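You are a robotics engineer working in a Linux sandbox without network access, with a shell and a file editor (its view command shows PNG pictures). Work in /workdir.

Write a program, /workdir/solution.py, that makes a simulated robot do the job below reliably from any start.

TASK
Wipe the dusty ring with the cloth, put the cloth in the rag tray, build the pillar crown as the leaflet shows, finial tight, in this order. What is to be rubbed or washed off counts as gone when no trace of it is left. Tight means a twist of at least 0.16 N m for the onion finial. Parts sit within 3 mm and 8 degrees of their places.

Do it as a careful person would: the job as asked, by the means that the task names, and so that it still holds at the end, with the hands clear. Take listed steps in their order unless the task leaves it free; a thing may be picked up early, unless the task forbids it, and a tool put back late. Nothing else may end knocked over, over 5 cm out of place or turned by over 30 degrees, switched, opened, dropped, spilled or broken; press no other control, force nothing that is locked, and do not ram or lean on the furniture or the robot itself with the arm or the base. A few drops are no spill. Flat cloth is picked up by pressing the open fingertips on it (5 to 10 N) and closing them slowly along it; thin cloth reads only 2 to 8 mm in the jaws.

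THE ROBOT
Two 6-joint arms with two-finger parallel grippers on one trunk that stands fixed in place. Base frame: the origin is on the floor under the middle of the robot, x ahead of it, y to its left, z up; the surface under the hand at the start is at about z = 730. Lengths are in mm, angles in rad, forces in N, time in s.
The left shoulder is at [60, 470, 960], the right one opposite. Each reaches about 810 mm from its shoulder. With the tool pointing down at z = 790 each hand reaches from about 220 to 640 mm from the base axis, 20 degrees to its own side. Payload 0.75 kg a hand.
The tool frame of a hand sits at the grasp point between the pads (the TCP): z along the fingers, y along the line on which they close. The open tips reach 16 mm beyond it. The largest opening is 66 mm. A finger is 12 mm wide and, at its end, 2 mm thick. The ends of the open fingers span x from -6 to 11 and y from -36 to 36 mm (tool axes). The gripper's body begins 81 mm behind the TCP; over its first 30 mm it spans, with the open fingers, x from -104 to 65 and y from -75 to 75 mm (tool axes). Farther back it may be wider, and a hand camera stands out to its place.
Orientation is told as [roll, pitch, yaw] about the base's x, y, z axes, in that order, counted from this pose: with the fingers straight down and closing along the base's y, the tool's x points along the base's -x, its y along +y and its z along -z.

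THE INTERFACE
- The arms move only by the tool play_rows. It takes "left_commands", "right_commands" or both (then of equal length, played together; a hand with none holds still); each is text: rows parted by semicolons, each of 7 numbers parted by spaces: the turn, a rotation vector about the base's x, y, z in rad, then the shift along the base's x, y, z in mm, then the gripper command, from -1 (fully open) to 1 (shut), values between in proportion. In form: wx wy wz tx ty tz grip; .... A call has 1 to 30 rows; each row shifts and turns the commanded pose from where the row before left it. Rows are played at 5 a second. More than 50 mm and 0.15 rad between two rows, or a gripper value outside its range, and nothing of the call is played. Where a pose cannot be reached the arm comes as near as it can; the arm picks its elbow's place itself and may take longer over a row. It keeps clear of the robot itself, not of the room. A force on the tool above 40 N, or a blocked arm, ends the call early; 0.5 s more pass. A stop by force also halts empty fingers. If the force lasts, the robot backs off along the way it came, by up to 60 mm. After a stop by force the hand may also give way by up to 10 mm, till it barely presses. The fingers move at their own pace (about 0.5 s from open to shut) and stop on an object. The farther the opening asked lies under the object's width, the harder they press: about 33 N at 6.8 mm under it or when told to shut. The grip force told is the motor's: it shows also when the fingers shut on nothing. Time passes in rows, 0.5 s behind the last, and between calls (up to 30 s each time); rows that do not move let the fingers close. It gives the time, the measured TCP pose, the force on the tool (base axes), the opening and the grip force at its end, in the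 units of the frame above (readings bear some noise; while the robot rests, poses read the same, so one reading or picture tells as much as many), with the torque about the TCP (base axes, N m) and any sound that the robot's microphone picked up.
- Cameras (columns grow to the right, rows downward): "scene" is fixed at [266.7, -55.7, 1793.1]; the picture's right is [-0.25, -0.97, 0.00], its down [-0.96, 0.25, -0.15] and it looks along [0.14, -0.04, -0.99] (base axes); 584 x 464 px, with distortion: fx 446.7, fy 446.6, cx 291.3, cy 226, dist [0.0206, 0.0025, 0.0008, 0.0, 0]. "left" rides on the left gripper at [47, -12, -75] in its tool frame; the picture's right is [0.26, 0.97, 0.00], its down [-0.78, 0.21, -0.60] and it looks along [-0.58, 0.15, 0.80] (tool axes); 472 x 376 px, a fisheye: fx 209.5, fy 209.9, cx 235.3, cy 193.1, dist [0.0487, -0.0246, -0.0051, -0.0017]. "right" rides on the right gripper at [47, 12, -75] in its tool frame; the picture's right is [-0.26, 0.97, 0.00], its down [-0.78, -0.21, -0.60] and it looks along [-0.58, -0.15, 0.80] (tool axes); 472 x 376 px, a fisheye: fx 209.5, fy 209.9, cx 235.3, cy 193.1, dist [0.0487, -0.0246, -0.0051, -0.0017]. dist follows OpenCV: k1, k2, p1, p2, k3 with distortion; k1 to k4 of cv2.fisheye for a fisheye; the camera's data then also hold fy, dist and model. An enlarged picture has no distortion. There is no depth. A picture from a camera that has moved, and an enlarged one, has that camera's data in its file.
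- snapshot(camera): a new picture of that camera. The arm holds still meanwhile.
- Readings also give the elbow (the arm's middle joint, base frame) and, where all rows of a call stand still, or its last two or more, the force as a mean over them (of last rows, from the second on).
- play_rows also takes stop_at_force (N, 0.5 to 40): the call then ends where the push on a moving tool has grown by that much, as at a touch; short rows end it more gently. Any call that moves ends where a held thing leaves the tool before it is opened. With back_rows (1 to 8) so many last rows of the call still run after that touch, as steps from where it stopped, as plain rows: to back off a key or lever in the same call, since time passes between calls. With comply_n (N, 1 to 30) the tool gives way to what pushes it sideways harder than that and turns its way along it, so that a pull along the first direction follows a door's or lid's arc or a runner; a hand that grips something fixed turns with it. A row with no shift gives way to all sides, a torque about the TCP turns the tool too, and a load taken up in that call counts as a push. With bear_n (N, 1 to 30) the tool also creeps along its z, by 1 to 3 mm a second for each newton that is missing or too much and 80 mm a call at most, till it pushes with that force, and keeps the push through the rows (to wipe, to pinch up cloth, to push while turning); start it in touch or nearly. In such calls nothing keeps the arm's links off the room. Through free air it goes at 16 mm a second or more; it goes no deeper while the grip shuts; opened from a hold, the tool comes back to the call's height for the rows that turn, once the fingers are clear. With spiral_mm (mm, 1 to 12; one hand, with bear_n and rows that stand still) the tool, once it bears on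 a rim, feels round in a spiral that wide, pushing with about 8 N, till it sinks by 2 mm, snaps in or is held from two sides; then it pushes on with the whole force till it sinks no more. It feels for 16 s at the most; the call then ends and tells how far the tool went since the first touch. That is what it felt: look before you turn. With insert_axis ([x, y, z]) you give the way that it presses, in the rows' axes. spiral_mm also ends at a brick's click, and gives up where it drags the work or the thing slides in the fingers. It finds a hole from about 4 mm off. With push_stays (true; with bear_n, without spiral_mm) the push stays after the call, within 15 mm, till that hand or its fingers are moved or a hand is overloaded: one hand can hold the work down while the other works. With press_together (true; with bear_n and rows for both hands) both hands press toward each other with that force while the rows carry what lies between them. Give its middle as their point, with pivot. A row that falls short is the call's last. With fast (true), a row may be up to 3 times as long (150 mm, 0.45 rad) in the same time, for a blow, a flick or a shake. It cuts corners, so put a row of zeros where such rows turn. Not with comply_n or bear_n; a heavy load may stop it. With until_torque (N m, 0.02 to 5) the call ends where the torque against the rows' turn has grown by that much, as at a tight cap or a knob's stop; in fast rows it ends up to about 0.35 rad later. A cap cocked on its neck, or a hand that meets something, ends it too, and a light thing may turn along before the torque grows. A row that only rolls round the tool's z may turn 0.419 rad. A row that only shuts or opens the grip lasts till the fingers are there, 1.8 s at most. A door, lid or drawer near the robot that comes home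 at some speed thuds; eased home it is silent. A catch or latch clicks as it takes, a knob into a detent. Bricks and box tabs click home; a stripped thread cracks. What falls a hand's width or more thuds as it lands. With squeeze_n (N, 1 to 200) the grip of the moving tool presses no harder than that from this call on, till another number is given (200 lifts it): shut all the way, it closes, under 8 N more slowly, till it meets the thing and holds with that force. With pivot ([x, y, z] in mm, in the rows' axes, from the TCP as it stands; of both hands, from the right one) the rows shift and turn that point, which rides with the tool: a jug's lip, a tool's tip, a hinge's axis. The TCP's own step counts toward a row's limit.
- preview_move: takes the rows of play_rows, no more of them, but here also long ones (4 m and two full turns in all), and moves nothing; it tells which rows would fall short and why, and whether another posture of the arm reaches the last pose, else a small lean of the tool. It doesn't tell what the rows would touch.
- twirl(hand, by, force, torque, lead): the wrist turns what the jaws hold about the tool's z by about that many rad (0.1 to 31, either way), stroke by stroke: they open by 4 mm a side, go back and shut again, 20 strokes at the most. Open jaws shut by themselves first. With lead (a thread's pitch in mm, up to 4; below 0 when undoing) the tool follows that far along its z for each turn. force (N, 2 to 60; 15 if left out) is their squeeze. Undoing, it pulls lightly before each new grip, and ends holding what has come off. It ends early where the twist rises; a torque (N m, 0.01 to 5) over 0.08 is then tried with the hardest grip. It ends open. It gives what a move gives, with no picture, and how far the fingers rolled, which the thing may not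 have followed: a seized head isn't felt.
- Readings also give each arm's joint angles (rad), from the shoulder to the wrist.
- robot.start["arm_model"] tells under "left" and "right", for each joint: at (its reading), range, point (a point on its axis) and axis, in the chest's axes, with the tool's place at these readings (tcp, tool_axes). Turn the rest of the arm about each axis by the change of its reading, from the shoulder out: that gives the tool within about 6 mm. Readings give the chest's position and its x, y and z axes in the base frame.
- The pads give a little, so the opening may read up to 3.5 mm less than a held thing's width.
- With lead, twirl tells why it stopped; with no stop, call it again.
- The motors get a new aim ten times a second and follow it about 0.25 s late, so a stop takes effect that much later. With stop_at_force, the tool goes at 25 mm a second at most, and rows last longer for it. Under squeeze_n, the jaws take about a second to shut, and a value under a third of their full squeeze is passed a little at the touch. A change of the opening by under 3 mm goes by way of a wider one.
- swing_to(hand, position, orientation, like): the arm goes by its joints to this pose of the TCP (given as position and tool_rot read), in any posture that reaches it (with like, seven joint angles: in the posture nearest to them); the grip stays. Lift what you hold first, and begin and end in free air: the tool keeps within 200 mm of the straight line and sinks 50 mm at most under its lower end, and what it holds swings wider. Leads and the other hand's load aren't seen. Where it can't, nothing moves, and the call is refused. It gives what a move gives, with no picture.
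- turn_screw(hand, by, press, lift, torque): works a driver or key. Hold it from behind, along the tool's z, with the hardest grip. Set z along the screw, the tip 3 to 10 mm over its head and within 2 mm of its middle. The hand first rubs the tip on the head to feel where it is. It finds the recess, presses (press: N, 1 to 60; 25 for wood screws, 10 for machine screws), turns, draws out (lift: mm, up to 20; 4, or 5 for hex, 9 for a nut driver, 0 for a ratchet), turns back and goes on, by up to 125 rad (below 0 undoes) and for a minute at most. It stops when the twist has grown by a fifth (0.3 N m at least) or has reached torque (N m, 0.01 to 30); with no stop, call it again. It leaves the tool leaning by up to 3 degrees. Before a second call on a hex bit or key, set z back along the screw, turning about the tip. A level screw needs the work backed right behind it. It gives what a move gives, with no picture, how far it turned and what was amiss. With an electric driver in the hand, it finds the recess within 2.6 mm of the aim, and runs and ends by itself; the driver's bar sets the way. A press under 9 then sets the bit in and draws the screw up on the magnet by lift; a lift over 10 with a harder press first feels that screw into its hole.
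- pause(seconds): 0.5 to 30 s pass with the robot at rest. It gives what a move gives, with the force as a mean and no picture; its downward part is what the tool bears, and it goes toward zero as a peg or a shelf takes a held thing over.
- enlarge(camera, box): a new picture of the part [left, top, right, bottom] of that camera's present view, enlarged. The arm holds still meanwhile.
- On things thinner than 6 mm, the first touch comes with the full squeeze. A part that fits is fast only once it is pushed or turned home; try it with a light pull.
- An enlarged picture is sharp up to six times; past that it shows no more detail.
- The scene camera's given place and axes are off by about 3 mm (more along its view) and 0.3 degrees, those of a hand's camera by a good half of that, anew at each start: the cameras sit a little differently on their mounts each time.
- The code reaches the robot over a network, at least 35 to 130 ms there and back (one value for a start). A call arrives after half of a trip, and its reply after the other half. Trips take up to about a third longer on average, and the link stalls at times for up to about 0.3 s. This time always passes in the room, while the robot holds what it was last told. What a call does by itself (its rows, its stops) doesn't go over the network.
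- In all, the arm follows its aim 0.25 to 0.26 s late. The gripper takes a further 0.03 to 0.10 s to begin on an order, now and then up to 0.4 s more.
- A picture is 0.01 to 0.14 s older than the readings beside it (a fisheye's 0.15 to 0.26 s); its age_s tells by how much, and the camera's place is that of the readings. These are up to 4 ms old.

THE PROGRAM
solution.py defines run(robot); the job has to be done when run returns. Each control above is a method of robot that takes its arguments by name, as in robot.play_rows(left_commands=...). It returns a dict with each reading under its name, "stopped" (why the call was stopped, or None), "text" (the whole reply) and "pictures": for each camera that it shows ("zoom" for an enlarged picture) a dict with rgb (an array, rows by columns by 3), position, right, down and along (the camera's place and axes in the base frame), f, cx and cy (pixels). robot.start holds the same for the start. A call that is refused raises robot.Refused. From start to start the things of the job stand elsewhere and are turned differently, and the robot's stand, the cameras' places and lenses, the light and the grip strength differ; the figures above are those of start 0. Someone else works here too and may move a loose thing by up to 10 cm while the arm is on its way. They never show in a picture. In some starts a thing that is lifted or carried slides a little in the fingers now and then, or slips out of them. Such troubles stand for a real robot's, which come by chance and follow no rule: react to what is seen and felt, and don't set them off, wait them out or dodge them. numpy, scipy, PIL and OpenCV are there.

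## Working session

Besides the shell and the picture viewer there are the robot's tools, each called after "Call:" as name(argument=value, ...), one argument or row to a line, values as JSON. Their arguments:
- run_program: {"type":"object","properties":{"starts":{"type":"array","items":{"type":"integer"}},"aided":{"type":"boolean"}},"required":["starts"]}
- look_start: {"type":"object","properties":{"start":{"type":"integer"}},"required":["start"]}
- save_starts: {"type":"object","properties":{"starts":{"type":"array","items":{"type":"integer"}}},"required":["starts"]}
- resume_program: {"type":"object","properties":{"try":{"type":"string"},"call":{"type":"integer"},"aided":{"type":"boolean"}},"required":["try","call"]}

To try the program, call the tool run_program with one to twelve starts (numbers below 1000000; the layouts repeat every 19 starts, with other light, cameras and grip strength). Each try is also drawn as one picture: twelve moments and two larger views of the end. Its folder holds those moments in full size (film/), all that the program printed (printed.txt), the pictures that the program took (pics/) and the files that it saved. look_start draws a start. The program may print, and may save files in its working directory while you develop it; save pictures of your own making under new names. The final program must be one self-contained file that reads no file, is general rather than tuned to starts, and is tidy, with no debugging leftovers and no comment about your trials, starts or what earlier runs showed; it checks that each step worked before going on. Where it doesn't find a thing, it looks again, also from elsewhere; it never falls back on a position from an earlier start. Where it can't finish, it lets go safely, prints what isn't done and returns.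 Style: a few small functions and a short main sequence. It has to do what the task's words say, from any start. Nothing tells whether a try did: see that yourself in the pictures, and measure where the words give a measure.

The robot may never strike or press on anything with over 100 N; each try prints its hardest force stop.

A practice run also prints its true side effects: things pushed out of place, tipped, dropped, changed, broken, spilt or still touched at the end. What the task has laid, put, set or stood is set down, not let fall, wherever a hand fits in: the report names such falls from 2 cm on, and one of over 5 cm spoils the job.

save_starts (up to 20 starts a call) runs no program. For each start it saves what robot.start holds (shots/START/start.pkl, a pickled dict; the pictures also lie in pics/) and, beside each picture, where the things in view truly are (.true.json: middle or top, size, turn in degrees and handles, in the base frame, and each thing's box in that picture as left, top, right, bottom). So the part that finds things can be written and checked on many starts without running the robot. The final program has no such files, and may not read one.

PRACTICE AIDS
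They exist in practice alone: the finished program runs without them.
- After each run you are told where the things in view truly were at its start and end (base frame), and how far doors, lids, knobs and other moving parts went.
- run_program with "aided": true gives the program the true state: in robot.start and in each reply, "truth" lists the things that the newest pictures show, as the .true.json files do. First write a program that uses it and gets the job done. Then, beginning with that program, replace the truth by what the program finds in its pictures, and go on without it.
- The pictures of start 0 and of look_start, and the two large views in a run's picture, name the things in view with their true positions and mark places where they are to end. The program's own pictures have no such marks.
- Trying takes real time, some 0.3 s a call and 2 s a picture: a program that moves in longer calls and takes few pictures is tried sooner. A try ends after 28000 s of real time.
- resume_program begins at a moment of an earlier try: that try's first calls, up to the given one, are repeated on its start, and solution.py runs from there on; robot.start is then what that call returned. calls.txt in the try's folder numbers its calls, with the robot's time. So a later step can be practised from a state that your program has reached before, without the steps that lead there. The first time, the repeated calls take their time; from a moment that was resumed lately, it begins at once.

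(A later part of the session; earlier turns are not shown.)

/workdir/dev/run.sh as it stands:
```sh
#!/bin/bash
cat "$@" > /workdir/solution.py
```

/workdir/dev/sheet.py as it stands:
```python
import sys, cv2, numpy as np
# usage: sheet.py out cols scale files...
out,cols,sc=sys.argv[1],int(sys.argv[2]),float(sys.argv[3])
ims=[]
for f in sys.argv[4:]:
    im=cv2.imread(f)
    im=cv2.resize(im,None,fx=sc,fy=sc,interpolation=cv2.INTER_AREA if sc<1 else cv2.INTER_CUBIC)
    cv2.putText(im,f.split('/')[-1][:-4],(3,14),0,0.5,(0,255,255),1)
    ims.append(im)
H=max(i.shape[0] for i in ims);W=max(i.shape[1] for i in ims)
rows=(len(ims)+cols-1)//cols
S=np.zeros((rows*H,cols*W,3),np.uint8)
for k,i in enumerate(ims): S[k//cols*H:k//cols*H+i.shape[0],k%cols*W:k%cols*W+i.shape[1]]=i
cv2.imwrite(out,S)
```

Call:
run_program(
  starts=[2],
  aided=true,
)

```text
start 2: the program ran to its end; ended at 17 s after 23 calls; force stops 0; side effects: none; picture: runs/004_start2/film.png
truly, at the start (base frame, mm): cloth middle [502.0, -261.0, 741.0]; dusty ring middle [395.0, 283.0, 754.0], turned 12.0 degrees; rag tray top [333.0, -30.0, 746.0], turned -90.0 degrees; pillar plate middle [525.0, 112.0, 816.0], turned 100.0 degrees; brass band middle [383.0, 99.0, 750.0], turned 84.0 degrees; ribbed globe middle [345.0, 380.0, 764.0], turned 90.0 degrees; brass band middle [484.0, 214.0, 750.0], turned -87.0 degrees; bright ring middle [448.0, 449.0, 751.0], turned 141.0 degrees; onion finial middle [481.0, -30.0, 775.0], turned 111.0 degrees; rag tray middle [333.0, -30.0, 754.0], turned -90.0 degrees; green job board middle [413.0, 160.0, 736.0], turned -90.0 degrees
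truly, at the end (base frame, mm): cloth middle [502.0, -261.0, 741.0]; dusty ring middle [395.0, 283.0, 754.0], turned 12.0 degrees; rag tray top [333.0, -30.0, 746.0], turned -90.0 degrees; pillar plate middle [525.0, 112.0, 816.0], turned 100.0 degrees; brass band middle [383.0, 99.0, 750.0], turned 84.0 degrees; ribbed globe middle [345.0, 380.0, 764.0], turned 90.0 degrees; brass band middle [484.0, 214.0, 750.0], turned -87.0 degrees; bright ring middle [448.0, 449.0, 751.0], turned 141.0 degrees; onion finial middle [481.0, -30.0, 775.0], turned 111.0 degrees; green job board middle [413.0, 160.0, 736.0], turned -90.0 degrees; rag tray middle [333.0, -30.0, 754.0], turned -90.0 degrees; leaflet middle [775.0, 173.0, 863.0], turned -100.0 degrees
t: 2.0
left_position: [393.8, 285.1, 906.7]
left_tool_rot: [-0.001, -0.016, -0.499]
left_wrist_force: [2.6, -0.4, 6.4]
left_ft_torque: [0.07, 0.35, 0.11]
left_width: 65.9
left_finger_force: 0.1
left_joint angles: [0.506, 0.18, 0.0, 1.869, 0.002, 1.079, 0.005]
left_elbow: [158.3, 415.9, 1244.4]
right_position: [344.9, -79.9, 972.5]
right_tool_rot: [-0.011, 0.004, 0.0]
right_wrist_force: [-0.3, -1.0, -1.8]
right_ft_torque: [0.09, 0.04, -0.01]
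right_width: 66.0
right_finger_force: 0.1
right_joint angles: [0.941, 0.461, 0.0, 1.211, -0.003, 1.48, 0.941]
right_elbow: [173.0, -317.5, 1202.0]
left joints allow a turn about the tool's z of: [2.967, -2.967]
chest position: [-0.2, 0.0, 960.1]
chest axes: [[1.0, 0.0, 0.0], [0.0, 1.0, 0.0], [0.0, 0.0, 1.0]] ['stopped', 'text', 't', 'left_position', 'left_tool_rot', 'left_wrist_force', 'left_ft_torque', 'left_width', 'left_finger_force', 'left_joint angles', 'left_elbow', 'right_position', 'right_tool_rot', 'right_wrist_force', 'right_ft_torque', 'right_width', 'right_finger_force', 'right_joint angles', 'right_elbow', "left joints allow a turn about the tool's z of", 'chest position', 'chest axes', 'truth', 'pictures'] [] (array([-1.2,  2.1,  6.7]), array([-0.49, -0.78,  0.58]))
(array([-1.7,  1.4,  4.9]), array([-0.39, -0.7 ,  0.18]))
(array([-1.8,  1.4,  4.7]), array([-0.39, -0.7 ,  0.18]))
(array([-0.1,  0. ,  5.7]), array([-0.38, -0.44,  0.06])) [ 3.7 -0.5  6.3]
taken ['stopped', 'text', 'taken', 'truth', 'pictures']
2.45 times; it has an f, cx and cy of its own {'position': array([347.5, 294.9, 888.6]), 'right': array([ 0.25,  0.97, -0.01]), 'down': array([ 0.77, -0.19,  0.61]), 'along': array([ 0.59, -0.15, -0.8 ]), 'f': 513.7, 'cx': 220.5, 'cy': 424.2, 'age_s': 0.203}
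0.53 times; it has an f, cx and cy of its own {'position': array([347.5, 294.9, 888.5]), 'right': array([ 0.25,  0.97, -0.01]), 'down': array([ 0.77, -0.19,  0.61]), 'along': array([ 0.59, -0.15, -0.8 ]), 'f': 110.1, 'cx': 235.8, 'cy': 235.8, 'age_s': 0.196}
(array([-1.9, -0.7,  2.7]), array([-0.13, -0.05, -0.3 ])) [ 3.3 -4.3  3. ]
2.65 times; it has an f, cx and cy of its own
(array([ -26.7,  204.6, -129.6]), array([45.4 , 26.96, 56.27])) [ 0.5 -2.1 -1.2] [ 0.61  0.01  0.    2.47  1.26 -0.06 -1.19]
(array([-3.3,  0.1,  3.6]), array([-0.28,  0.77,  0.92])) [-10.6  -6.8   3.3] [ 0.62  0.28  0.    2.    1.84  1.   -2.28]
(array([ -23. ,  200. , -117.3]), array([-44.11,  51.12,  58.24])) [-2.   2.4 10.9] [ 0.83  0.68  0.    2.6   0.49 -1.82 -0.39]
```

```bash
cd /workdir; d=$(ls -d runs/* | tail -1); ls $d/pics | grep png | tr '\n' ' '; python3 dev/sheet.py /tmp/s.png 3 1 $(ls $d/pics/*.png | tail -n +4)
```

```text
000_left.png 000_right.png 000_scene.png 004_left.png 006_left.png 007_zoom.png 008_zoom.png 011_left.png 012_zoom.png 013_scene.png 019_scene.png 020_right.png 021_left.png 023_scene.png 024_right.png 025_zoom.png 
```

View /tmp/s.png

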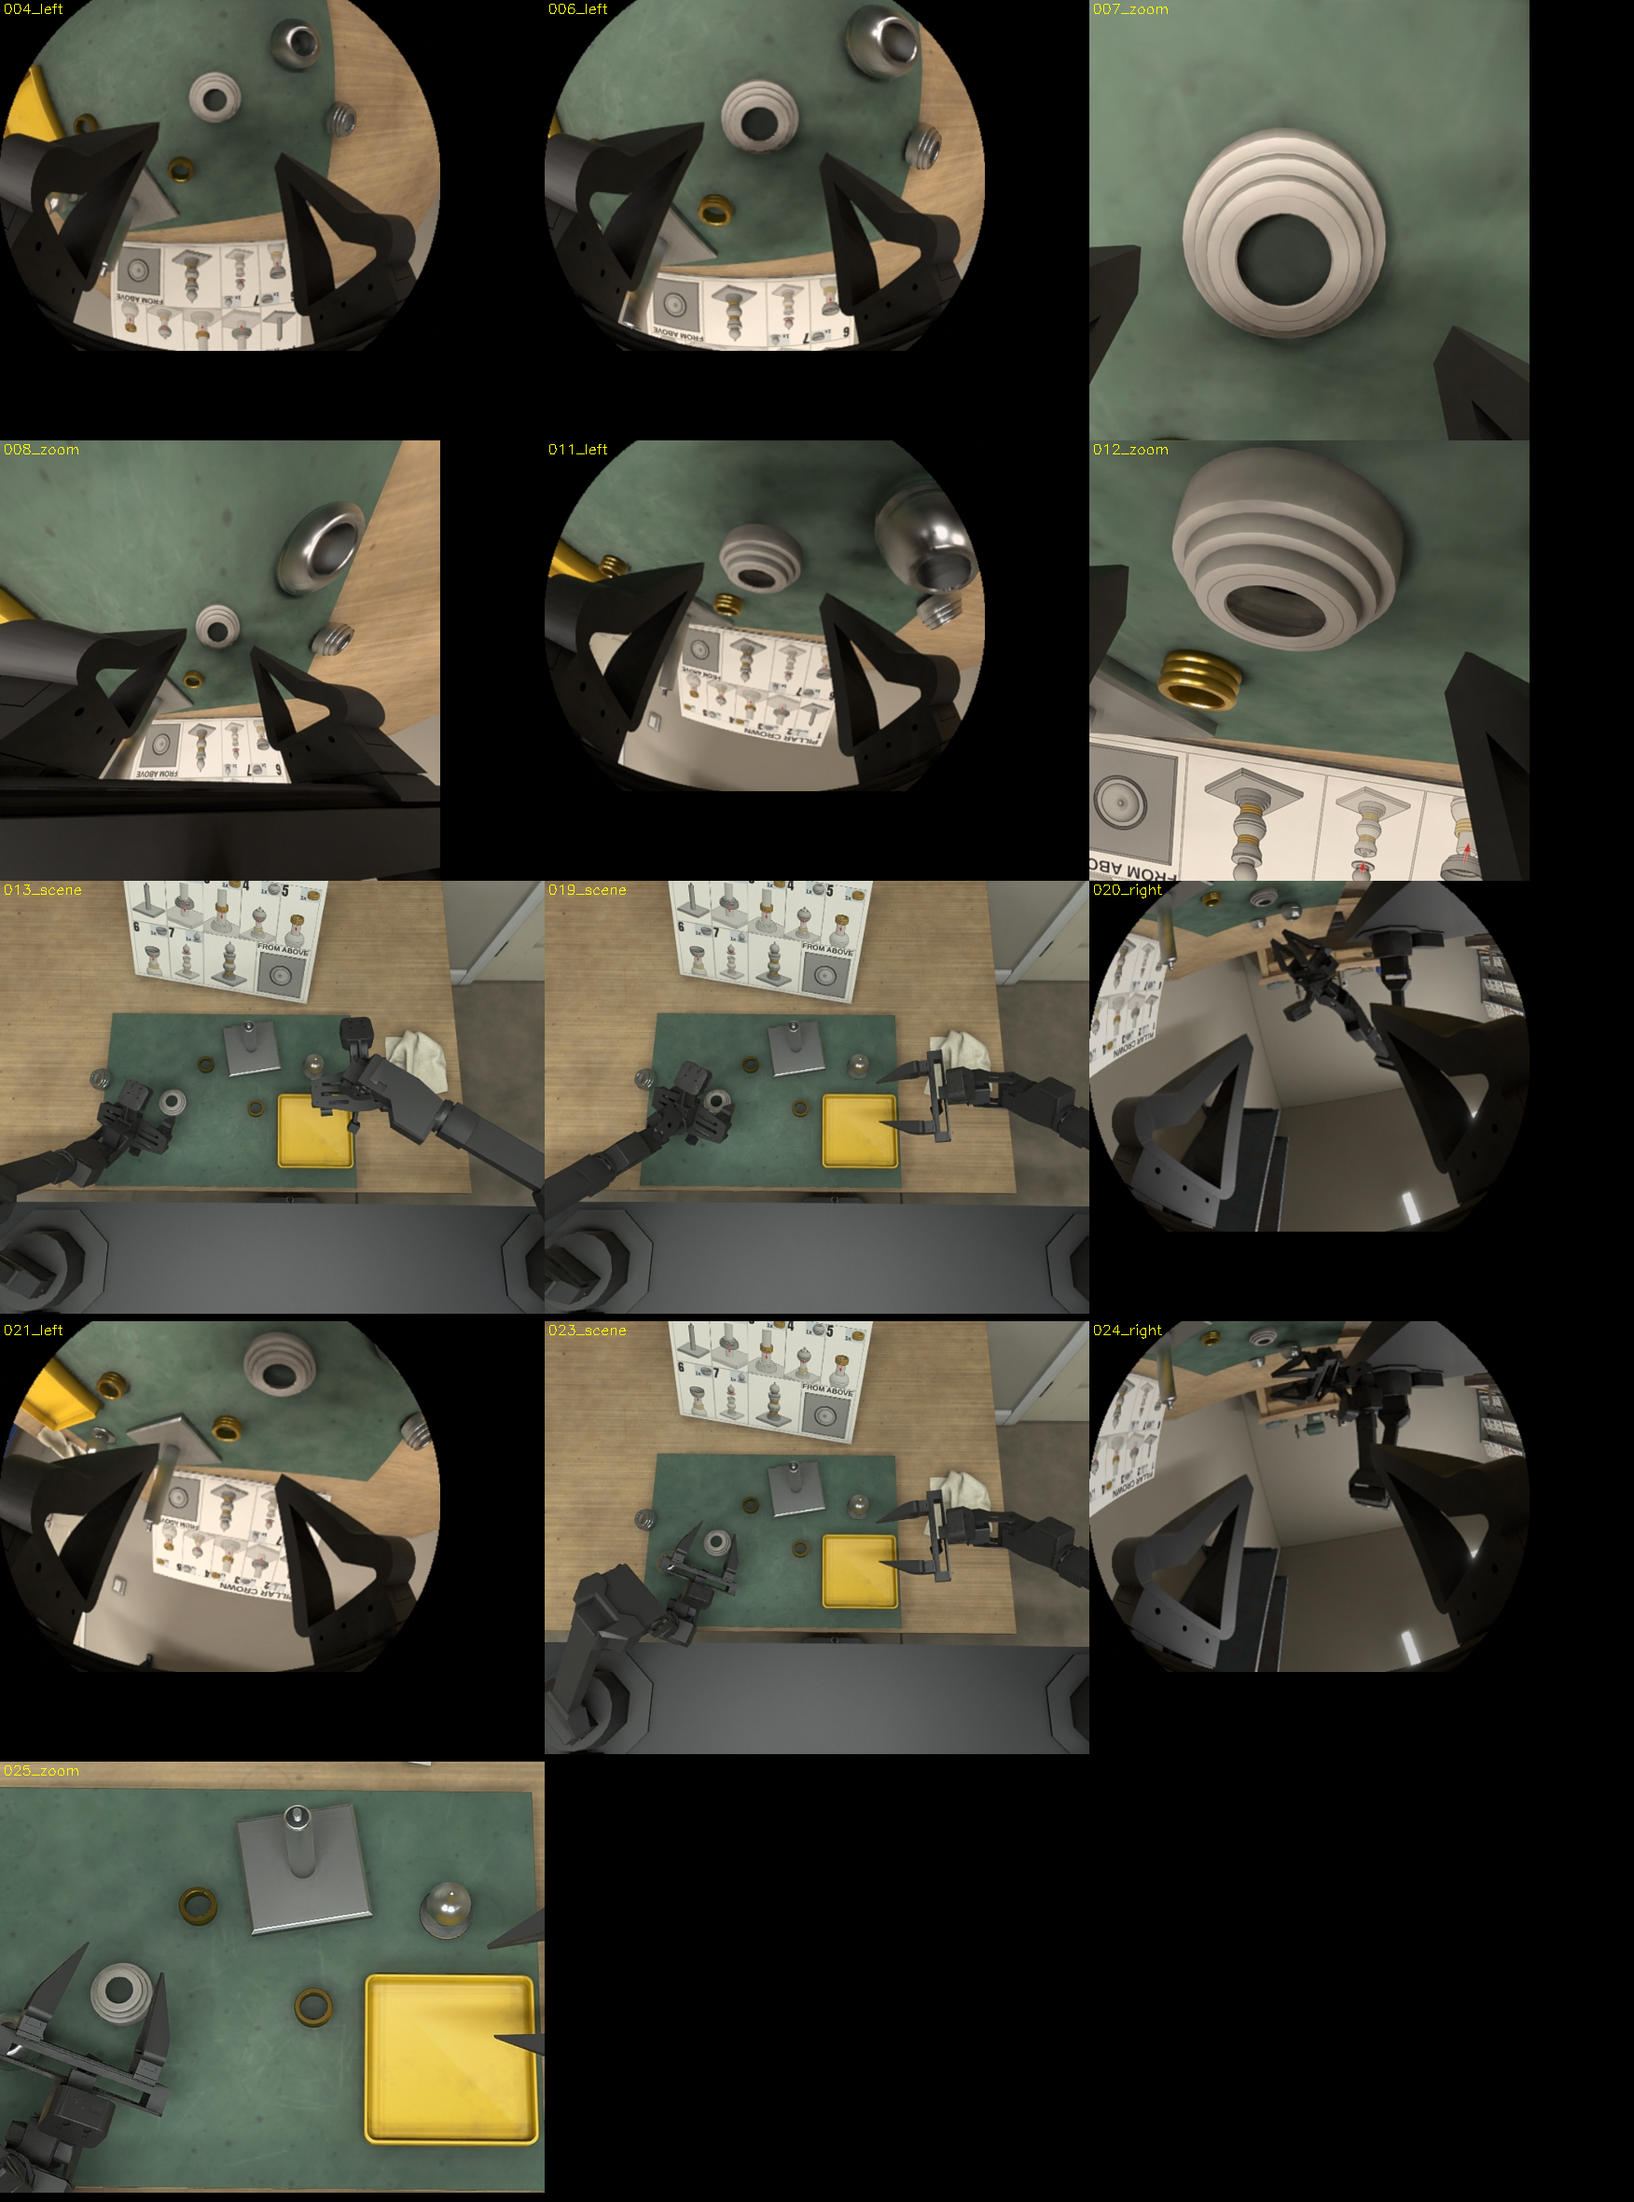

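```bash
cd /workdir; cat > dev/lib0.py <<'E'
import numpy as np, cv2, pickle
from scipy.spatial.transform import Rotation as Rot
np.set_printoptions(precision=2, suppress=True, linewidth=160)
R0 = np.diag([-1., 1., -1.])
SH = {'left': np.array([60., 470, 960]), 'right': np.array([60., -470, 960])}
def rot_of(rpy): return Rot.from_euler('xyz', rpy).as_matrix() @ R0
def rv(v): return Rot.from_rotvec(v).as_matrix()
def lg(R): return Rot.from_matrix(R).as_rotvec()
def tool(az, tilt, roll=0.):
    "fingers lean by tilt (deg) toward azimuth az (deg)"
    return rv([0,0,np.radians(az)]) @ rv([0,-np.radians(tilt),0]) @ R0 @ rv([0,0,np.radians(roll)])
def azim(side,p): return np.degrees(np.arctan2(p[1]-SH[side][1],p[0]-SH[side][0]))
UP,FORE,HAND,BEND=305.9,300.,199.7,0.1974
FL=np.array([[0,0,1.],[0,1,0],[-1,0,0]])
def fk(side,q):
    m=-1 if side=='left' else 1
    A=rv([0,0,m*q[0]]); el=SH[side]+A@rv([0,q[1]+BEND,0])@[0,0,UP]
    A=A@rv([0,q[1]+q[2]-np.pi/2,0]); w=el+A[:,0]*FORE
    A=A@rv([m*q[3],0,0])@rv([0,q[4],0])@rv([m*q[5],0,0])
    return w+A[:,0]*HAND, A@FL
def ik(side,p,R):
    m=-1 if side=='left' else 1
    d=np.array(p)-R[:,2]*HAND-SH[side]; L=np.linalg.norm(d)
    if L>UP+FORE-1 or L<50: return None
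    az=np.arctan2(d[1],d[0]); el=np.arcsin(d[2]/L)
    a=np.arccos((UP**2+L**2-FORE**2)/(2*UP*L)); b=np.arccos((FORE**2+L**2-UP**2)/(2*FORE*L))
    q1=np.pi/2-el-a-BEND; pitch=b-el
    M=(rv([0,0,az])@rv([0,pitch,0])).T@R@FL.T
    return np.array([m*az,q1,pitch+np.pi/2-q1,m*np.arctan2(M[1,0],-M[2,0]),np.arccos(np.clip(M[0,0],-1,1)),m*np.arctan2(M[0,1],M[0,2])])
LOG=[]
class Arm:
    def __init__(s, robot, side):
        s.robot, s.side = robot, side
        s.read(robot.start); s.grip = -1. if s.w>60 else 1.; s.cp,s.cR=s.p.copy(),s.R.copy()
    def read(s, r):
        s.r=r; s.p = np.array(r[s.side+'_position']); s.R = rot_of(r[s.side+'_tool_rot']); s.w = r[s.side+'_width']; s.f=np.array(r[s.side+'_wrist_force']); s.q=np.delete(np.array(r[s.side+'_joint angles']),2)
    def play(s, rows, **k):
        for i in range(0,len(rows),30):
            txt = ';'.join(' '.join('%.4f' % v for v in r) for r in rows[i:i+30])
            r = s.robot.play_rows(**{s.side+'_commands': txt}, **k); s.read(r)
            for w in rows[i:i+30]: s.cp=s.cp+w[3:6]; s.cR=rv(w[:3])@s.cR
            LOG.append((s.side,s.cp,s.cR,k,{a:b for a,b in r.items() if a not in('pictures','truth')}))
            extra=[l for l in r['text'].split('\n') if not l.startswith(('t:','left_','right_','chest','left joints','right joints'))]
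            if extra: print('  NOTE',extra)
            if r['stopped']: print('  STOP', r['stopped']); break
        return r
    def by(s, d, w=(0,0,0), grip=None, step=35., **k):
        if grip is not None: s.grip = grip
        d=np.array(d,float); w=np.array(w,float)
        n = int(max(1, np.ceil(np.linalg.norm(d)/step), np.ceil(np.linalg.norm(w)/0.13)))
        return s.play([[*(w/n), *(d/n), s.grip]]*n, **k)
    def go(s, p, R=None, it=1, **k):
        R = s.R if R is None else R
        for i in range(it): r=s.by(np.array(p,float)-s.p, lg(R@s.R.T), **k)
        return r
    def jgo(s,p,R):
        q0,q1=s.q,ik(s.side,p,R)
        n=2
        while 1:
            P=[fk(s.side,q0+(q1-q0)*t) for t in np.linspace(0,1,n+1)]
            rows=[[*lg(b[1]@a[1].T),*(b[0]-a[0]),s.grip] for a,b in zip(P,P[1:])]
            A=np.array(rows)
            if np.linalg.norm(A[:,:3],axis=1).max()<0.13 and np.linalg.norm(A[:,3:6],axis=1).max()<40 and np.abs(q1-q0).max()/n<0.2: break
            n+=1
        return s.play(rows)
    def show(s,t=''): print(t,s.side,'t',s.r['t'],s.p,'w',s.w,'F',s.f,'q',s.q)
def things(r,name): return [np.array(t['centre']) for t in r['truth'] if t['name']==name and 'centre' in t]
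def project(c,X):
    d=(np.atleast_2d(X)-c['position'])@np.array([c['right'],c['down'],c['along']]).T
    xy=d[:,:2]/d[:,2:]; r=np.linalg.norm(xy,axis=1,keepdims=True)+1e-9
    if c.get('model')=='fisheye':
        t=np.arctan(r); k=c['dist']; xy=xy/r*t*(1+k[0]*t**2+k[1]*t**4+k[2]*t**6+k[3]*t**8)
    elif 'dist' in c:
        k=c['dist']; xy=xy*(1+k[0]*r**2+k[1]*r**4)
    return xy*[c['f'],c.get('fy',c['f'])]+[c['cx'],c['cy']]
def zoom(robot,cam,X,rad,c=None):
    c=c or (robot.start['pictures']['scene'] if cam=='scene' else robot.snapshot(camera=cam)['pictures'][cam])
    u,v=project(c,X)[0]; w=rad*c['f']/np.linalg.norm(np.array(X)-c['position']); h,W=c['rgb'].shape[:2]
    return robot.enlarge(camera=cam,box=[int(max(0,u-w)),int(max(0,v-w)),int(min(W,u+w)),int(min(h,v+w))])['pictures']['zoom']
E
cat > /tmp/a.py <<'E'
exec(open('dev/lib0.py').read())
for s in [0,3,7]:
    d=pickle.load(open(f'shots/{s}/start.pkl','rb'))
    for side in SH:
        q=np.delete(d[side+'_joint angles'],2); p,R=fk(side,q)
        print(p-d[side+'_position'],np.degrees(lg(R@rot_of(d[side+'_tool_rot']).T)),ik(side,p,R)-q)
print(fk('right',[0.62,0.28,2.,1.84,1.,-2.28]),tool(90,80))
print(fk('left',[0.61,0.01,2.47,1.26,-0.06,-1.19]))
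E
python3 /tmp/a.py
cat > dev/e2.py <<'E'
def run(robot):
    L=Arm(robot,'left'); A=Arm(robot,'right')
    ring=things(robot.start,'dusty ring')[0]; cl=things(robot.start,'cloth')[0]
    R=tool(azim('right',cl),0)
    A.jgo([cl[0],cl[1],850],R); A.go([cl[0],cl[1],850],R); A.show()
    robot.snapshot(camera='right')
    A.go([cl[0],cl[1],765],R); A.show()
    r=A.play([[0,0,0,0,0,0,-1]]*12,bear_n=6); A.show('bear')
    robot.snapshot(camera='right')
    r=A.play([[0,0,0,0,0,0,g] for g in np.linspace(-1,1,16)]+[[0,0,0,0,0,0,1]]*3,bear_n=6); A.grip=1; A.show('shut')
    robot.snapshot(camera='right')
    A.by([0,0,180]); A.show()
    robot.snapshot(camera='right')
    R=tool(azim('right',ring),0)
    A.jgo([ring[0],ring[1],920],R); A.show()
    L.jgo([ring[0]-40,ring[1]+200,880],tool(-80,25)); L.show()
    zoom(robot,'left',[ring[0],ring[1],830],130)
    A.go([ring[0],ring[1]+17,800],R,it=2); A.show()
    zoom(robot,'left',[ring[0],ring[1],770],90)
    A.play([[0,0,0,0,0,0,1]]*12,bear_n=4); A.show('bear')
    zoom(robot,'left',[ring[0],ring[1],770],90)
    A.play([[0,0,0,s*4,0,0,1] for s in [1,1,-1,-1,-1,-1,1,1]*3],bear_n=4); A.show('rub')
    zoom(robot,'left',[ring[0],ring[1],770],90)
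    A.by([0,0,150])
    zoom(robot,'left',ring,60)
E
dev/run.sh dev/lib0.py dev/e2.py
```

```text
[ 0.14 -0.22 -0.26] [-0.02  0.12 -0.11] [ 0. -0.  0.  0.  0. -0.]
[0.07 0.15 0.49] [ 0.06 -0.02 -0.  ] [ 0.  0.  0. -0. -0.  0.]
[-0.16  0.13 -0.12] [-0.11  0.09 -0.02] [ 0. -0.  0. -0.  0. -0.]
[ 0.4  -0.12  0.14] [ 0.   -0.03  0.01] [ 0.  0. -0.  0.  0.  0.]
[ 0.09  0.36 -0.18] [ 0.04  0.11 -0.02] [ 0. -0.  0. -0. -0.  0.]
[ 0.24  0.18 -0.65] [-0.1   0.07 -0.  ] [ 0. -0.  0. -0. -0.  0.]
(array([355.89, -59.73, 999.98]), array([[-0.02, -1.  , -0.02],
       [-0.18, -0.02,  0.98],
       [-0.98,  0.02, -0.18]])) [[-0.   -1.    0.  ]
 [-0.17  0.    0.98]
 [-0.98  0.   -0.17]]
(array([371.98, 265.86, 867.61]), array([[-0.67,  0.5 ,  0.55],
       [ 0.39,  0.87, -0.31],
       [-0.63,  0.  , -0.78]]))
```

Call:
run_program(
  starts=[3],
  aided=true,
)

```text
start 3: the program ran to its end; ended at 41 s after 27 calls; force stops 0; side effects: crown rag is still touched; picture: runs/005_start3/film.png
truly, at the start (base frame, mm): cloth middle [552.0, -411.0, 741.0]; dusty ring middle [417.0, -51.0, 754.0], turned -76.0 degrees; rag tray top [383.0, -180.0, 746.0], turned -90.0 degrees; pillar plate middle [598.0, -131.0, 816.0], turned 94.0 degrees; brass band middle [313.0, 121.0, 750.0], turned 9.0 degrees; ribbed globe middle [578.0, 172.0, 764.0], turned -170.0 degrees; brass band middle [446.0, 130.0, 750.0], turned 90.0 degrees; bright ring middle [625.0, 90.0, 754.0], turned 78.0 degrees; onion finial middle [532.0, -245.0, 775.0], turned -16.0 degrees; rag tray middle [383.0, -180.0, 754.0], turned -90.0 degrees
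truly, at the end (base frame, mm): cloth middle [413.0, -29.0, 855.0]; dusty ring middle [418.0, -77.0, 754.0], turned -71.0 degrees; rag tray top [383.0, -186.0, 746.0], turned -92.0 degrees; pillar plate middle [598.0, -131.0, 816.0], turned 94.0 degrees; brass band middle [313.0, 121.0, 750.0], turned 9.0 degrees; ribbed globe middle [578.0, 172.0, 764.0], turned -170.0 degrees; brass band middle [446.0, 130.0, 750.0], turned 90.0 degrees; bright ring middle [625.0, 90.0, 754.0], turned 78.0 degrees; onion finial middle [532.0, -245.0, 775.0], turned -16.0 degrees; green job board middle [463.0, 10.0, 736.0], turned -90.0 degrees; rag tray middle [383.0, -186.0, 754.0], turned -92.0 degrees; leaflet middle [823.0, -9.0, 863.0], turned -81.0 degrees
 right t 2.7 [ 552.6 -410.3  849. ] w 66.0 F [-17.5  -0.1   0.3] q [ 0.12  0.61  1.38  0.    1.15 -0.  ]
 right t 4.0 [ 555.1 -411.1  769.9] w 66.0 F [4.4 0.6 4.4] q [ 0.12  0.75  1.42  0.    0.96 -0.  ]
bear right t 7.0 [ 556.2 -411.4  748.7] w 65.9 F [-14.   -1.7  10.7] q [ 0.12  0.79  1.42  0.    0.91 -0.  ]
shut right t 18.9 [ 557.3 -414.3  747.1] w 3.3 F [-8.2 -2.4 10.7] q [ 0.11  0.8   1.41  0.    0.92 -0.01]
 right t 20.9 [ 552.6 -412.6  898.3] w 3.3 F [-0.5  0.6 -7.6] q [ 0.12  0.58  1.26  0.    1.33 -0.01]
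 right t 23.8 [420.6 -55.4 936.3] w 3.3 F [-15.4 -17.9  -5.4] q [ 0.85  0.72  0.88  0.    1.51 -0.  ]
 left t 27.4 [378.8 151.5 887.1] w 65.9 F [0.9 0.1 6.7] q [ 0.66  0.26  1.91  0.46  0.69 -1.05]
 right t 29.9 [417.1 -33.1 798.2] w 3.3 F [-15.7 -19.9   1.4] q [ 0.89  0.94  0.93 -0.    1.26  0.02]
bear right t 33.1 [419.4 -30.1 781.7] w 3.3 F [-3.4 -3.9 10.1] q [0.89 0.97 0.93 0.   1.22 0.02]
rub right t 38.7 [419.5 -29.5 757.9] w 3.3 F [-13.8 -17.5   9.6] q [ 0.89  1.01  0.94 -0.    1.18  0.03]
```

```bash
cd /workdir; d=$(ls -d runs/* | tail -1); python3 dev/sheet.py /tmp/s.png 3 0.85 $(ls $d/pics/*.png | tail -n +4 | grep -v left)
```

```text
(no output)
```

View /tmp/s.png

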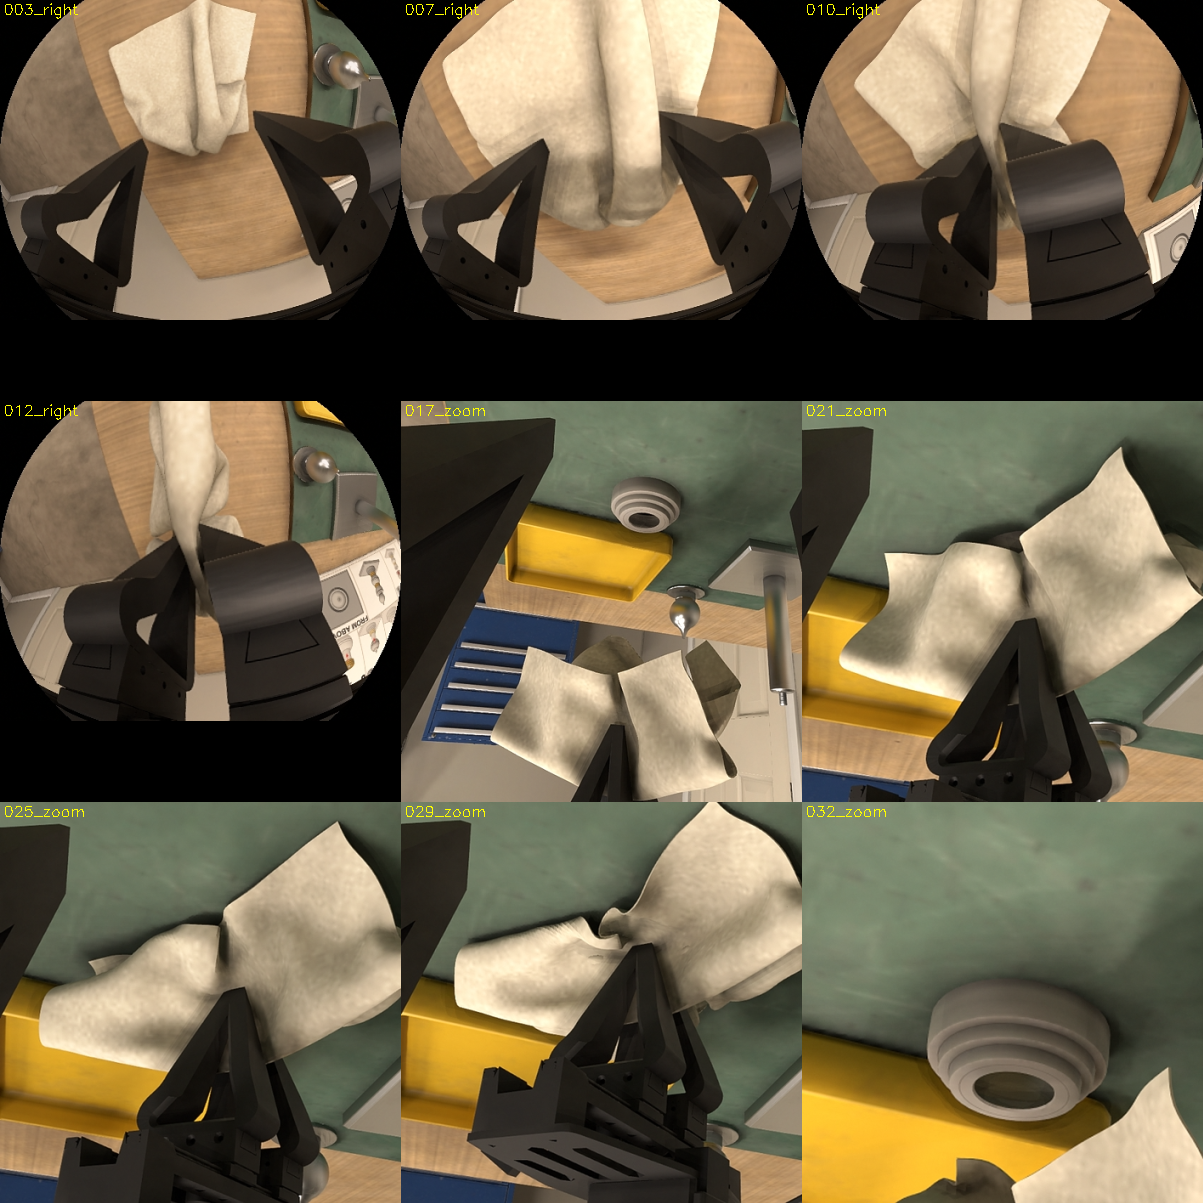

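```bash
cd /workdir; cat > dev/e3.py <<'E'
def run(robot):
    L=Arm(robot,'left'); A=Arm(robot,'right')
    A.jgo([300,-400,1000],tool(15,0))
    T=[t for t in robot.start['truth'] if t['name'] in('dusty ring','bright ring','ribbed globe','onion finial','brass band','pillar plate')]
    seen=set()
    for t in T:
        if t['name'] in seen: continue
        seen.add(t['name'])
        c=np.array(t['centre']); az=azim('left',c); u=np.array([np.cos(np.radians(az)),np.sin(np.radians(az)),0])
        if t['name']=='pillar plate': c[2]=880
        print(t['name'],c,az)
        L.go([L.p[0],L.p[1],960])
        for tilt,off,up in[(0,0,75),(22,25,45)]:
            p=c-u*off+[0,0,up]
            R=tool(az,tilt)
            q=ik('left',p,R)
            if q is None or q[4]<0.25: print('skip',q); continue
            if tilt==0: L.jgo([p[0],p[1],960],R)
            L.go(p,R,it=2); L.show()
            cam=robot.snapshot(camera='left')['pictures']['left']
            zoom(robot,'left',c,45,cam)
    pickle.dump(LOG,open('log.pkl','wb'))
E
dev/run.sh dev/lib0.py dev/e3.py
```

```text
(no output)
```

Call:
run_program(
  starts=[14],
  aided=true,
)

```text
start 14: the program crashed; ended at 40 s after 48 calls; force stops 0; side effects: none; picture: runs/006_start14/film.png
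truly, at the start (base frame, mm): cloth middle [502.0, -261.0, 741.0]; dusty ring middle [470.0, 262.0, 754.0], turned 160.0 degrees; rag tray top [333.0, -30.0, 746.0], turned -90.0 degrees; pillar plate middle [473.0, 144.0, 816.0], turned 83.0 degrees; brass band middle [333.0, 110.0, 750.0], turned -20.0 degrees; ribbed globe middle [447.0, 425.0, 764.0], turned 32.0 degrees; brass band middle [342.0, 305.0, 750.0], turned -70.0 degrees; bright ring middle [549.0, 397.0, 754.0], turned 154.0 degrees; onion finial middle [592.0, 229.0, 775.0], turned -90.0 degrees; rag tray middle [333.0, -30.0, 754.0], turned -90.0 degrees; green job board middle [413.0, 160.0, 736.0], turned -90.0 degrees
truly, at the end (base frame, mm): cloth middle [502.0, -261.0, 741.0]; dusty ring middle [470.0, 262.0, 754.0], turned 160.0 degrees; rag tray top [333.0, -30.0, 746.0], turned -90.0 degrees; pillar plate middle [473.0, 144.0, 816.0], turned 83.0 degrees; brass band middle [333.0, 110.0, 750.0], turned -20.0 degrees; ribbed globe middle [447.0, 425.0, 764.0], turned 32.0 degrees; brass band middle [342.0, 305.0, 750.0], turned -70.0 degrees; bright ring middle [549.0, 397.0, 754.0], turned 154.0 degrees; onion finial middle [592.0, 229.0, 775.0], turned -90.0 degrees; green job board middle [413.0, 160.0, 736.0], turned -90.0 degrees; leaflet middle [779.0, 143.0, 863.0], turned -90.0 degrees
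dusty ring [470. 262. 754.] -26.89945854432119
 left t 8.0 [469.9 261.5 828. ] w 66.1 F [ 3.3 -1.5  5.9] q [ 0.47  0.54  1.59 -0.    1.01 -0.01]
 left t 10.2 [446.8 271.6 797.2] w 66.1 F [11.7 -7.6 -6.5] q [ 0.47  0.39  2.07  0.02  0.29 -0.02]
pillar plate [473. 144. 880.] -38.285664819047234
 left t 15.0 [472.4 142.6 954.1] w 66.1 F [ 3.6 -3.3  6.9] q [ 0.67  0.65  0.96  0.    1.54 -0.  ]
 left t 17.4 [454.  160.6 925.3] w 66.1 F [ 14.2 -10.   -0.5] q [ 0.67  0.31  1.66  0.    0.78 -0.  ]
brass band [333. 110. 750.] -52.8257451664089
 left t 22.0 [333.6 110.8 824.2] w 66.1 F [ 3.6 -3.4  4.8] q [ 0.92  0.52  1.64  0.    0.98 -0.01]
 left t 24.2 [316.1 128.6 795.1] w 66.1 F [  7.3 -10.9  -6.3] q [ 0.93  0.38  2.1   0.02  0.27 -0.02]
ribbed globe [447. 425. 764.] -6.632514615138462
 left t 30.5 [447.8 426.3 838.3] w 66.1 F [ 3.4 -0.2  5.8] q [ 0.11  0.34  1.9  -0.    0.91 -0.  ]
skip [ 0.12  0.21  2.33  0.    0.22 -0.  ]
bright ring [549. 397. 754.] -8.490654559736079
 left t 35.7 [548.8 396.6 828.3] w 66.1 F [ 4.  -0.5  5.5] q [ 0.15  0.64  1.41  0.    1.09 -0.  ]
 left t 37.8 [524.1 399.5 799.5] w 66.1 F [14.4 -1.6 -6.9] q [ 0.15  0.46  1.92 -0.01  0.37  0.02]
onion finial [592. 229. 775.] -24.37088382447928
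Traceback (most recent call last):
  File "solution.py", line 97, in run
    if tilt==0: L.jgo([p[0],p[1],960],R)
                ~~~~~^^^^^^^^^^^^^^^^^^^
  File "solution.py", line 60, in jgo
    P=[fk(s.side,q0+(q1-q0)*t) for t in np.linspace(0,1,n+1)]
                     ~~^~~
TypeError: unsupported operand type(s) for -: 'NoneType' and 'float'
```

```bash
cd /workdir; d=$(ls -d runs/* | tail -1); ls $d; python3 dev/sheet.py /tmp/s.png 4 0.9 $(ls $d/pics/*zoom.png)
```

```text
calls.txt
film
film.png
pics
printed.txt
solution.py
```

View /tmp/s.png

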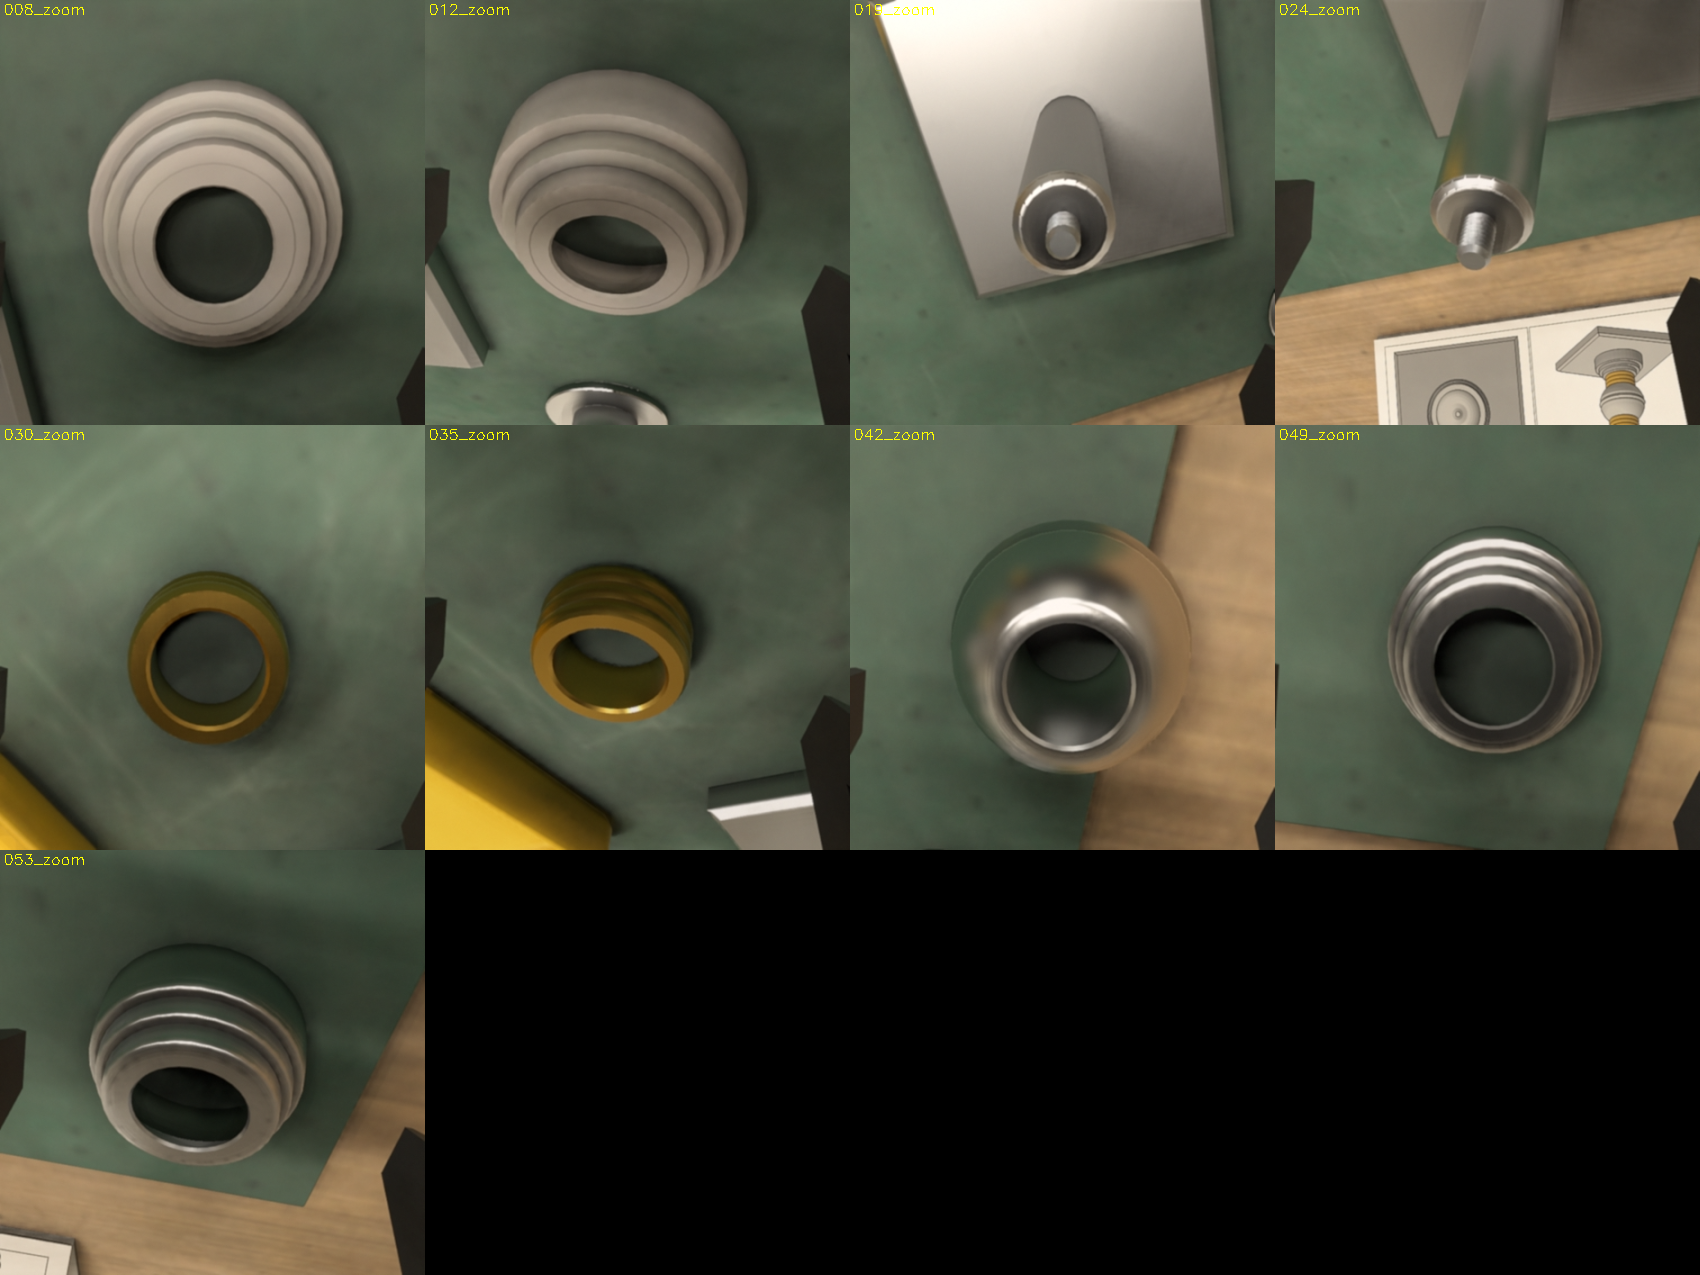

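```bash
cd /workdir; cat > dev/fit0.py <<'E'
exec(open('dev/lib0.py').read())
import json
from scipy.ndimage import map_coordinates
from scipy.optimize import least_squares
def load(path):
    c=json.load(open(path+'.json')); c={k:(np.array(v) if isinstance(v,list) else v) for k,v in c.items()}
    c['rgb']=cv2.cvtColor(cv2.imread(path+'.png'),cv2.COLOR_BGR2RGB); return c
def moved(c,x):
    R=rv(np.array(x[3:6])); d=dict(c); d['position']=c['position']+x[:3]
    for k in('right','down','along'): d[k]=R@c[k]
    return d
def circ(c,r,z,n=72):
    a=np.linspace(0,2*np.pi,n,endpoint=False)
    P=np.c_[r*np.cos(a),r*np.sin(a),np.full(n,z)]+c
    return P,np.c_[-np.sin(a),np.cos(a),0*a]
def seg(a,b,n):
    t=np.linspace(.03,.97,n)[:,None]; a=np.array(a,float);b=np.array(b,float)
    return a+(b-a)*t,np.tile((b-a)/np.linalg.norm(b-a),(n,1))
def rect(c,w,h,yaw,z,n):
    R=rv([0,0,np.radians(yaw)]); K=[np.array([c[0],c[1],z])+R@[a*w/2,b*h/2,0] for a,b in[(1,1),(-1,1),(-1,-1),(1,-1)]]
    return [seg(K[i],K[(i+1)%4],n) for i in range(4)]
def cat(L): return np.vstack([l[0] for l in L]),np.vstack([l[1] for l in L])
def draw(c,P,s=2,col=(255,0,255),im=None):
    if im is None: im=cv2.resize(c['rgb'][...,::-1],None,fx=s,fy=s,interpolation=cv2.INTER_CUBIC)
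    for u in project(c,P):
        if np.abs(u).max()<3000: cv2.circle(im,(int(round((u[0]+.5)*s-.5)),int(round((u[1]+.5)*s-.5))),1,col,-1)
    return im
def icp(c,fun,x0,ranges,prior=None):
    "fun(x)->cam,P,T"
    img=cv2.GaussianBlur(np.sqrt(c['rgb'].astype(np.float32)+4),(0,0),0.8); x=np.array(x0,float)
    for rg in ranges:
        cam,P,T=fun(x); u=project(cam,P); t=project(cam,P+T*.2)-u; t/=np.linalg.norm(t,axis=1,keepdims=True)+1e-9; n=np.c_[t[:,1],-t[:,0]]
        s=np.arange(-rg,rg+.01,.25); S=u[:,None]+s[None,:,None]*n[:,None]
        V=np.stack([map_coordinates(img[...,k],[S[...,1],S[...,0]],order=1,mode='nearest') for k in range(3)],-1)
        G=np.linalg.norm(V[:,4:]-V[:,:-4],axis=2); s=s[2:-2]
        k=(G*np.exp(-.5*(s/rg*1.2)**2)).argmax(1); g=G[np.arange(len(k)),k]
        ok=(g>0.12)&(k>0)&(k<len(s)-1)&(u>3).all(1)&(u<np.array(img.shape[1::-1])-4).all(1)&((P-cam['position'])@cam['along']>5)
        tgt=u+s[k,None]*n; w=np.minimum(g,.5)*2*ok
        def res(y):
            cam,P,T=fun(y); r=((project(cam,P)-tgt)*n).sum(1)*w
            return r if prior is None else np.r_[r,(y-x0)*prior]
        o=least_squares(res,x,loss='cauchy',f_scale=max(.4,rg/5),x_scale='jac'); x=o.x
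    return x,np.median(np.abs(o.fun[:len(ok)][ok])),ok.mean()
E
cat > /tmp/a.py <<'E'
exec(open('dev/fit0.py').read())
d='runs/006_start14/pics/'
L=rect([413,160],560,400,-90,742,60)+rect([473,144],120,120,83,750,20)
for c,r,z in[((470,262),13.2,766),((470,262),30,752),((333,110),17,758),((342,305),17,758),((549,397),13.3,766),((447,425),13.5,786),((592,229),26.5,744),((473,144),12,877)]:
    L.append(circ([*c,0],r,z,30))
P,T=cat(L)
ims=[]
for n in ['000','007','011','018','023','029','034','041','048','052']:
    c=load(d+n+'_left')
    x,e,f=icp(c,lambda x:(moved(c,x),P,T),np.zeros(6),[12,10,8,6,4,3,2,2],prior=np.array([.02,.02,.02,2,2,2]))
    print(n,c['position'],x[:3],np.degrees(x[3:]),round(e,2),round(f,2))
    ims.append(draw(moved(c,x),P,1,im=draw(c,P,1,(0,255,255))))
cv2.imwrite('/tmp/s.png',np.vstack([np.hstack(ims[:3]),np.hstack(ims[3:6])]))
E
python3 /tmp/a.py
```

```text
000 [ 349.8  325.6 1165.3] [3.7  1.42 4.58] [-1.5   0.85  1.16] 0.25 0.78
007 [421.1 272.  901.8] [2.18 1.7  2.74] [-1.14  0.48  1.73] 0.26 0.51
011 [375.9 293.9 848. ] [1.96 3.18 0.63] [-0.82  0.66  2.45] 0.27 0.42
018 [ 427.3  161.8 1027.8] [5.48 4.64 8.36] [-1.94  1.39  1.05] 0.26 0.67
023 [388.6 195.3 976.3] [1.35 2.77 2.08] [-1.46  1.12  1.67] 0.25 0.57
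029 [294.2 140.9 898.4] [1.97 1.2  1.51] [-0.88  0.85  2.32] 0.26 0.45
034 [262.2 179.1 845.9] [2.66 3.11 0.48] [-0.47  0.88  2.46] 0.26 0.44
041 [398.5 419.  912.7] [ 3.21 -0.86  3.59] [-0.45  0.17  2.07] 0.27 0.39
048 [498.9 391.4 902.3] [ 3.32 -0.37  2.51] [-0.82  0.17  2.05] 0.26 0.25
052 [450.4 397.1 850.7] [2.85 1.56 1.17] [-0.7   0.68  2.45] 0.23 0.22
```

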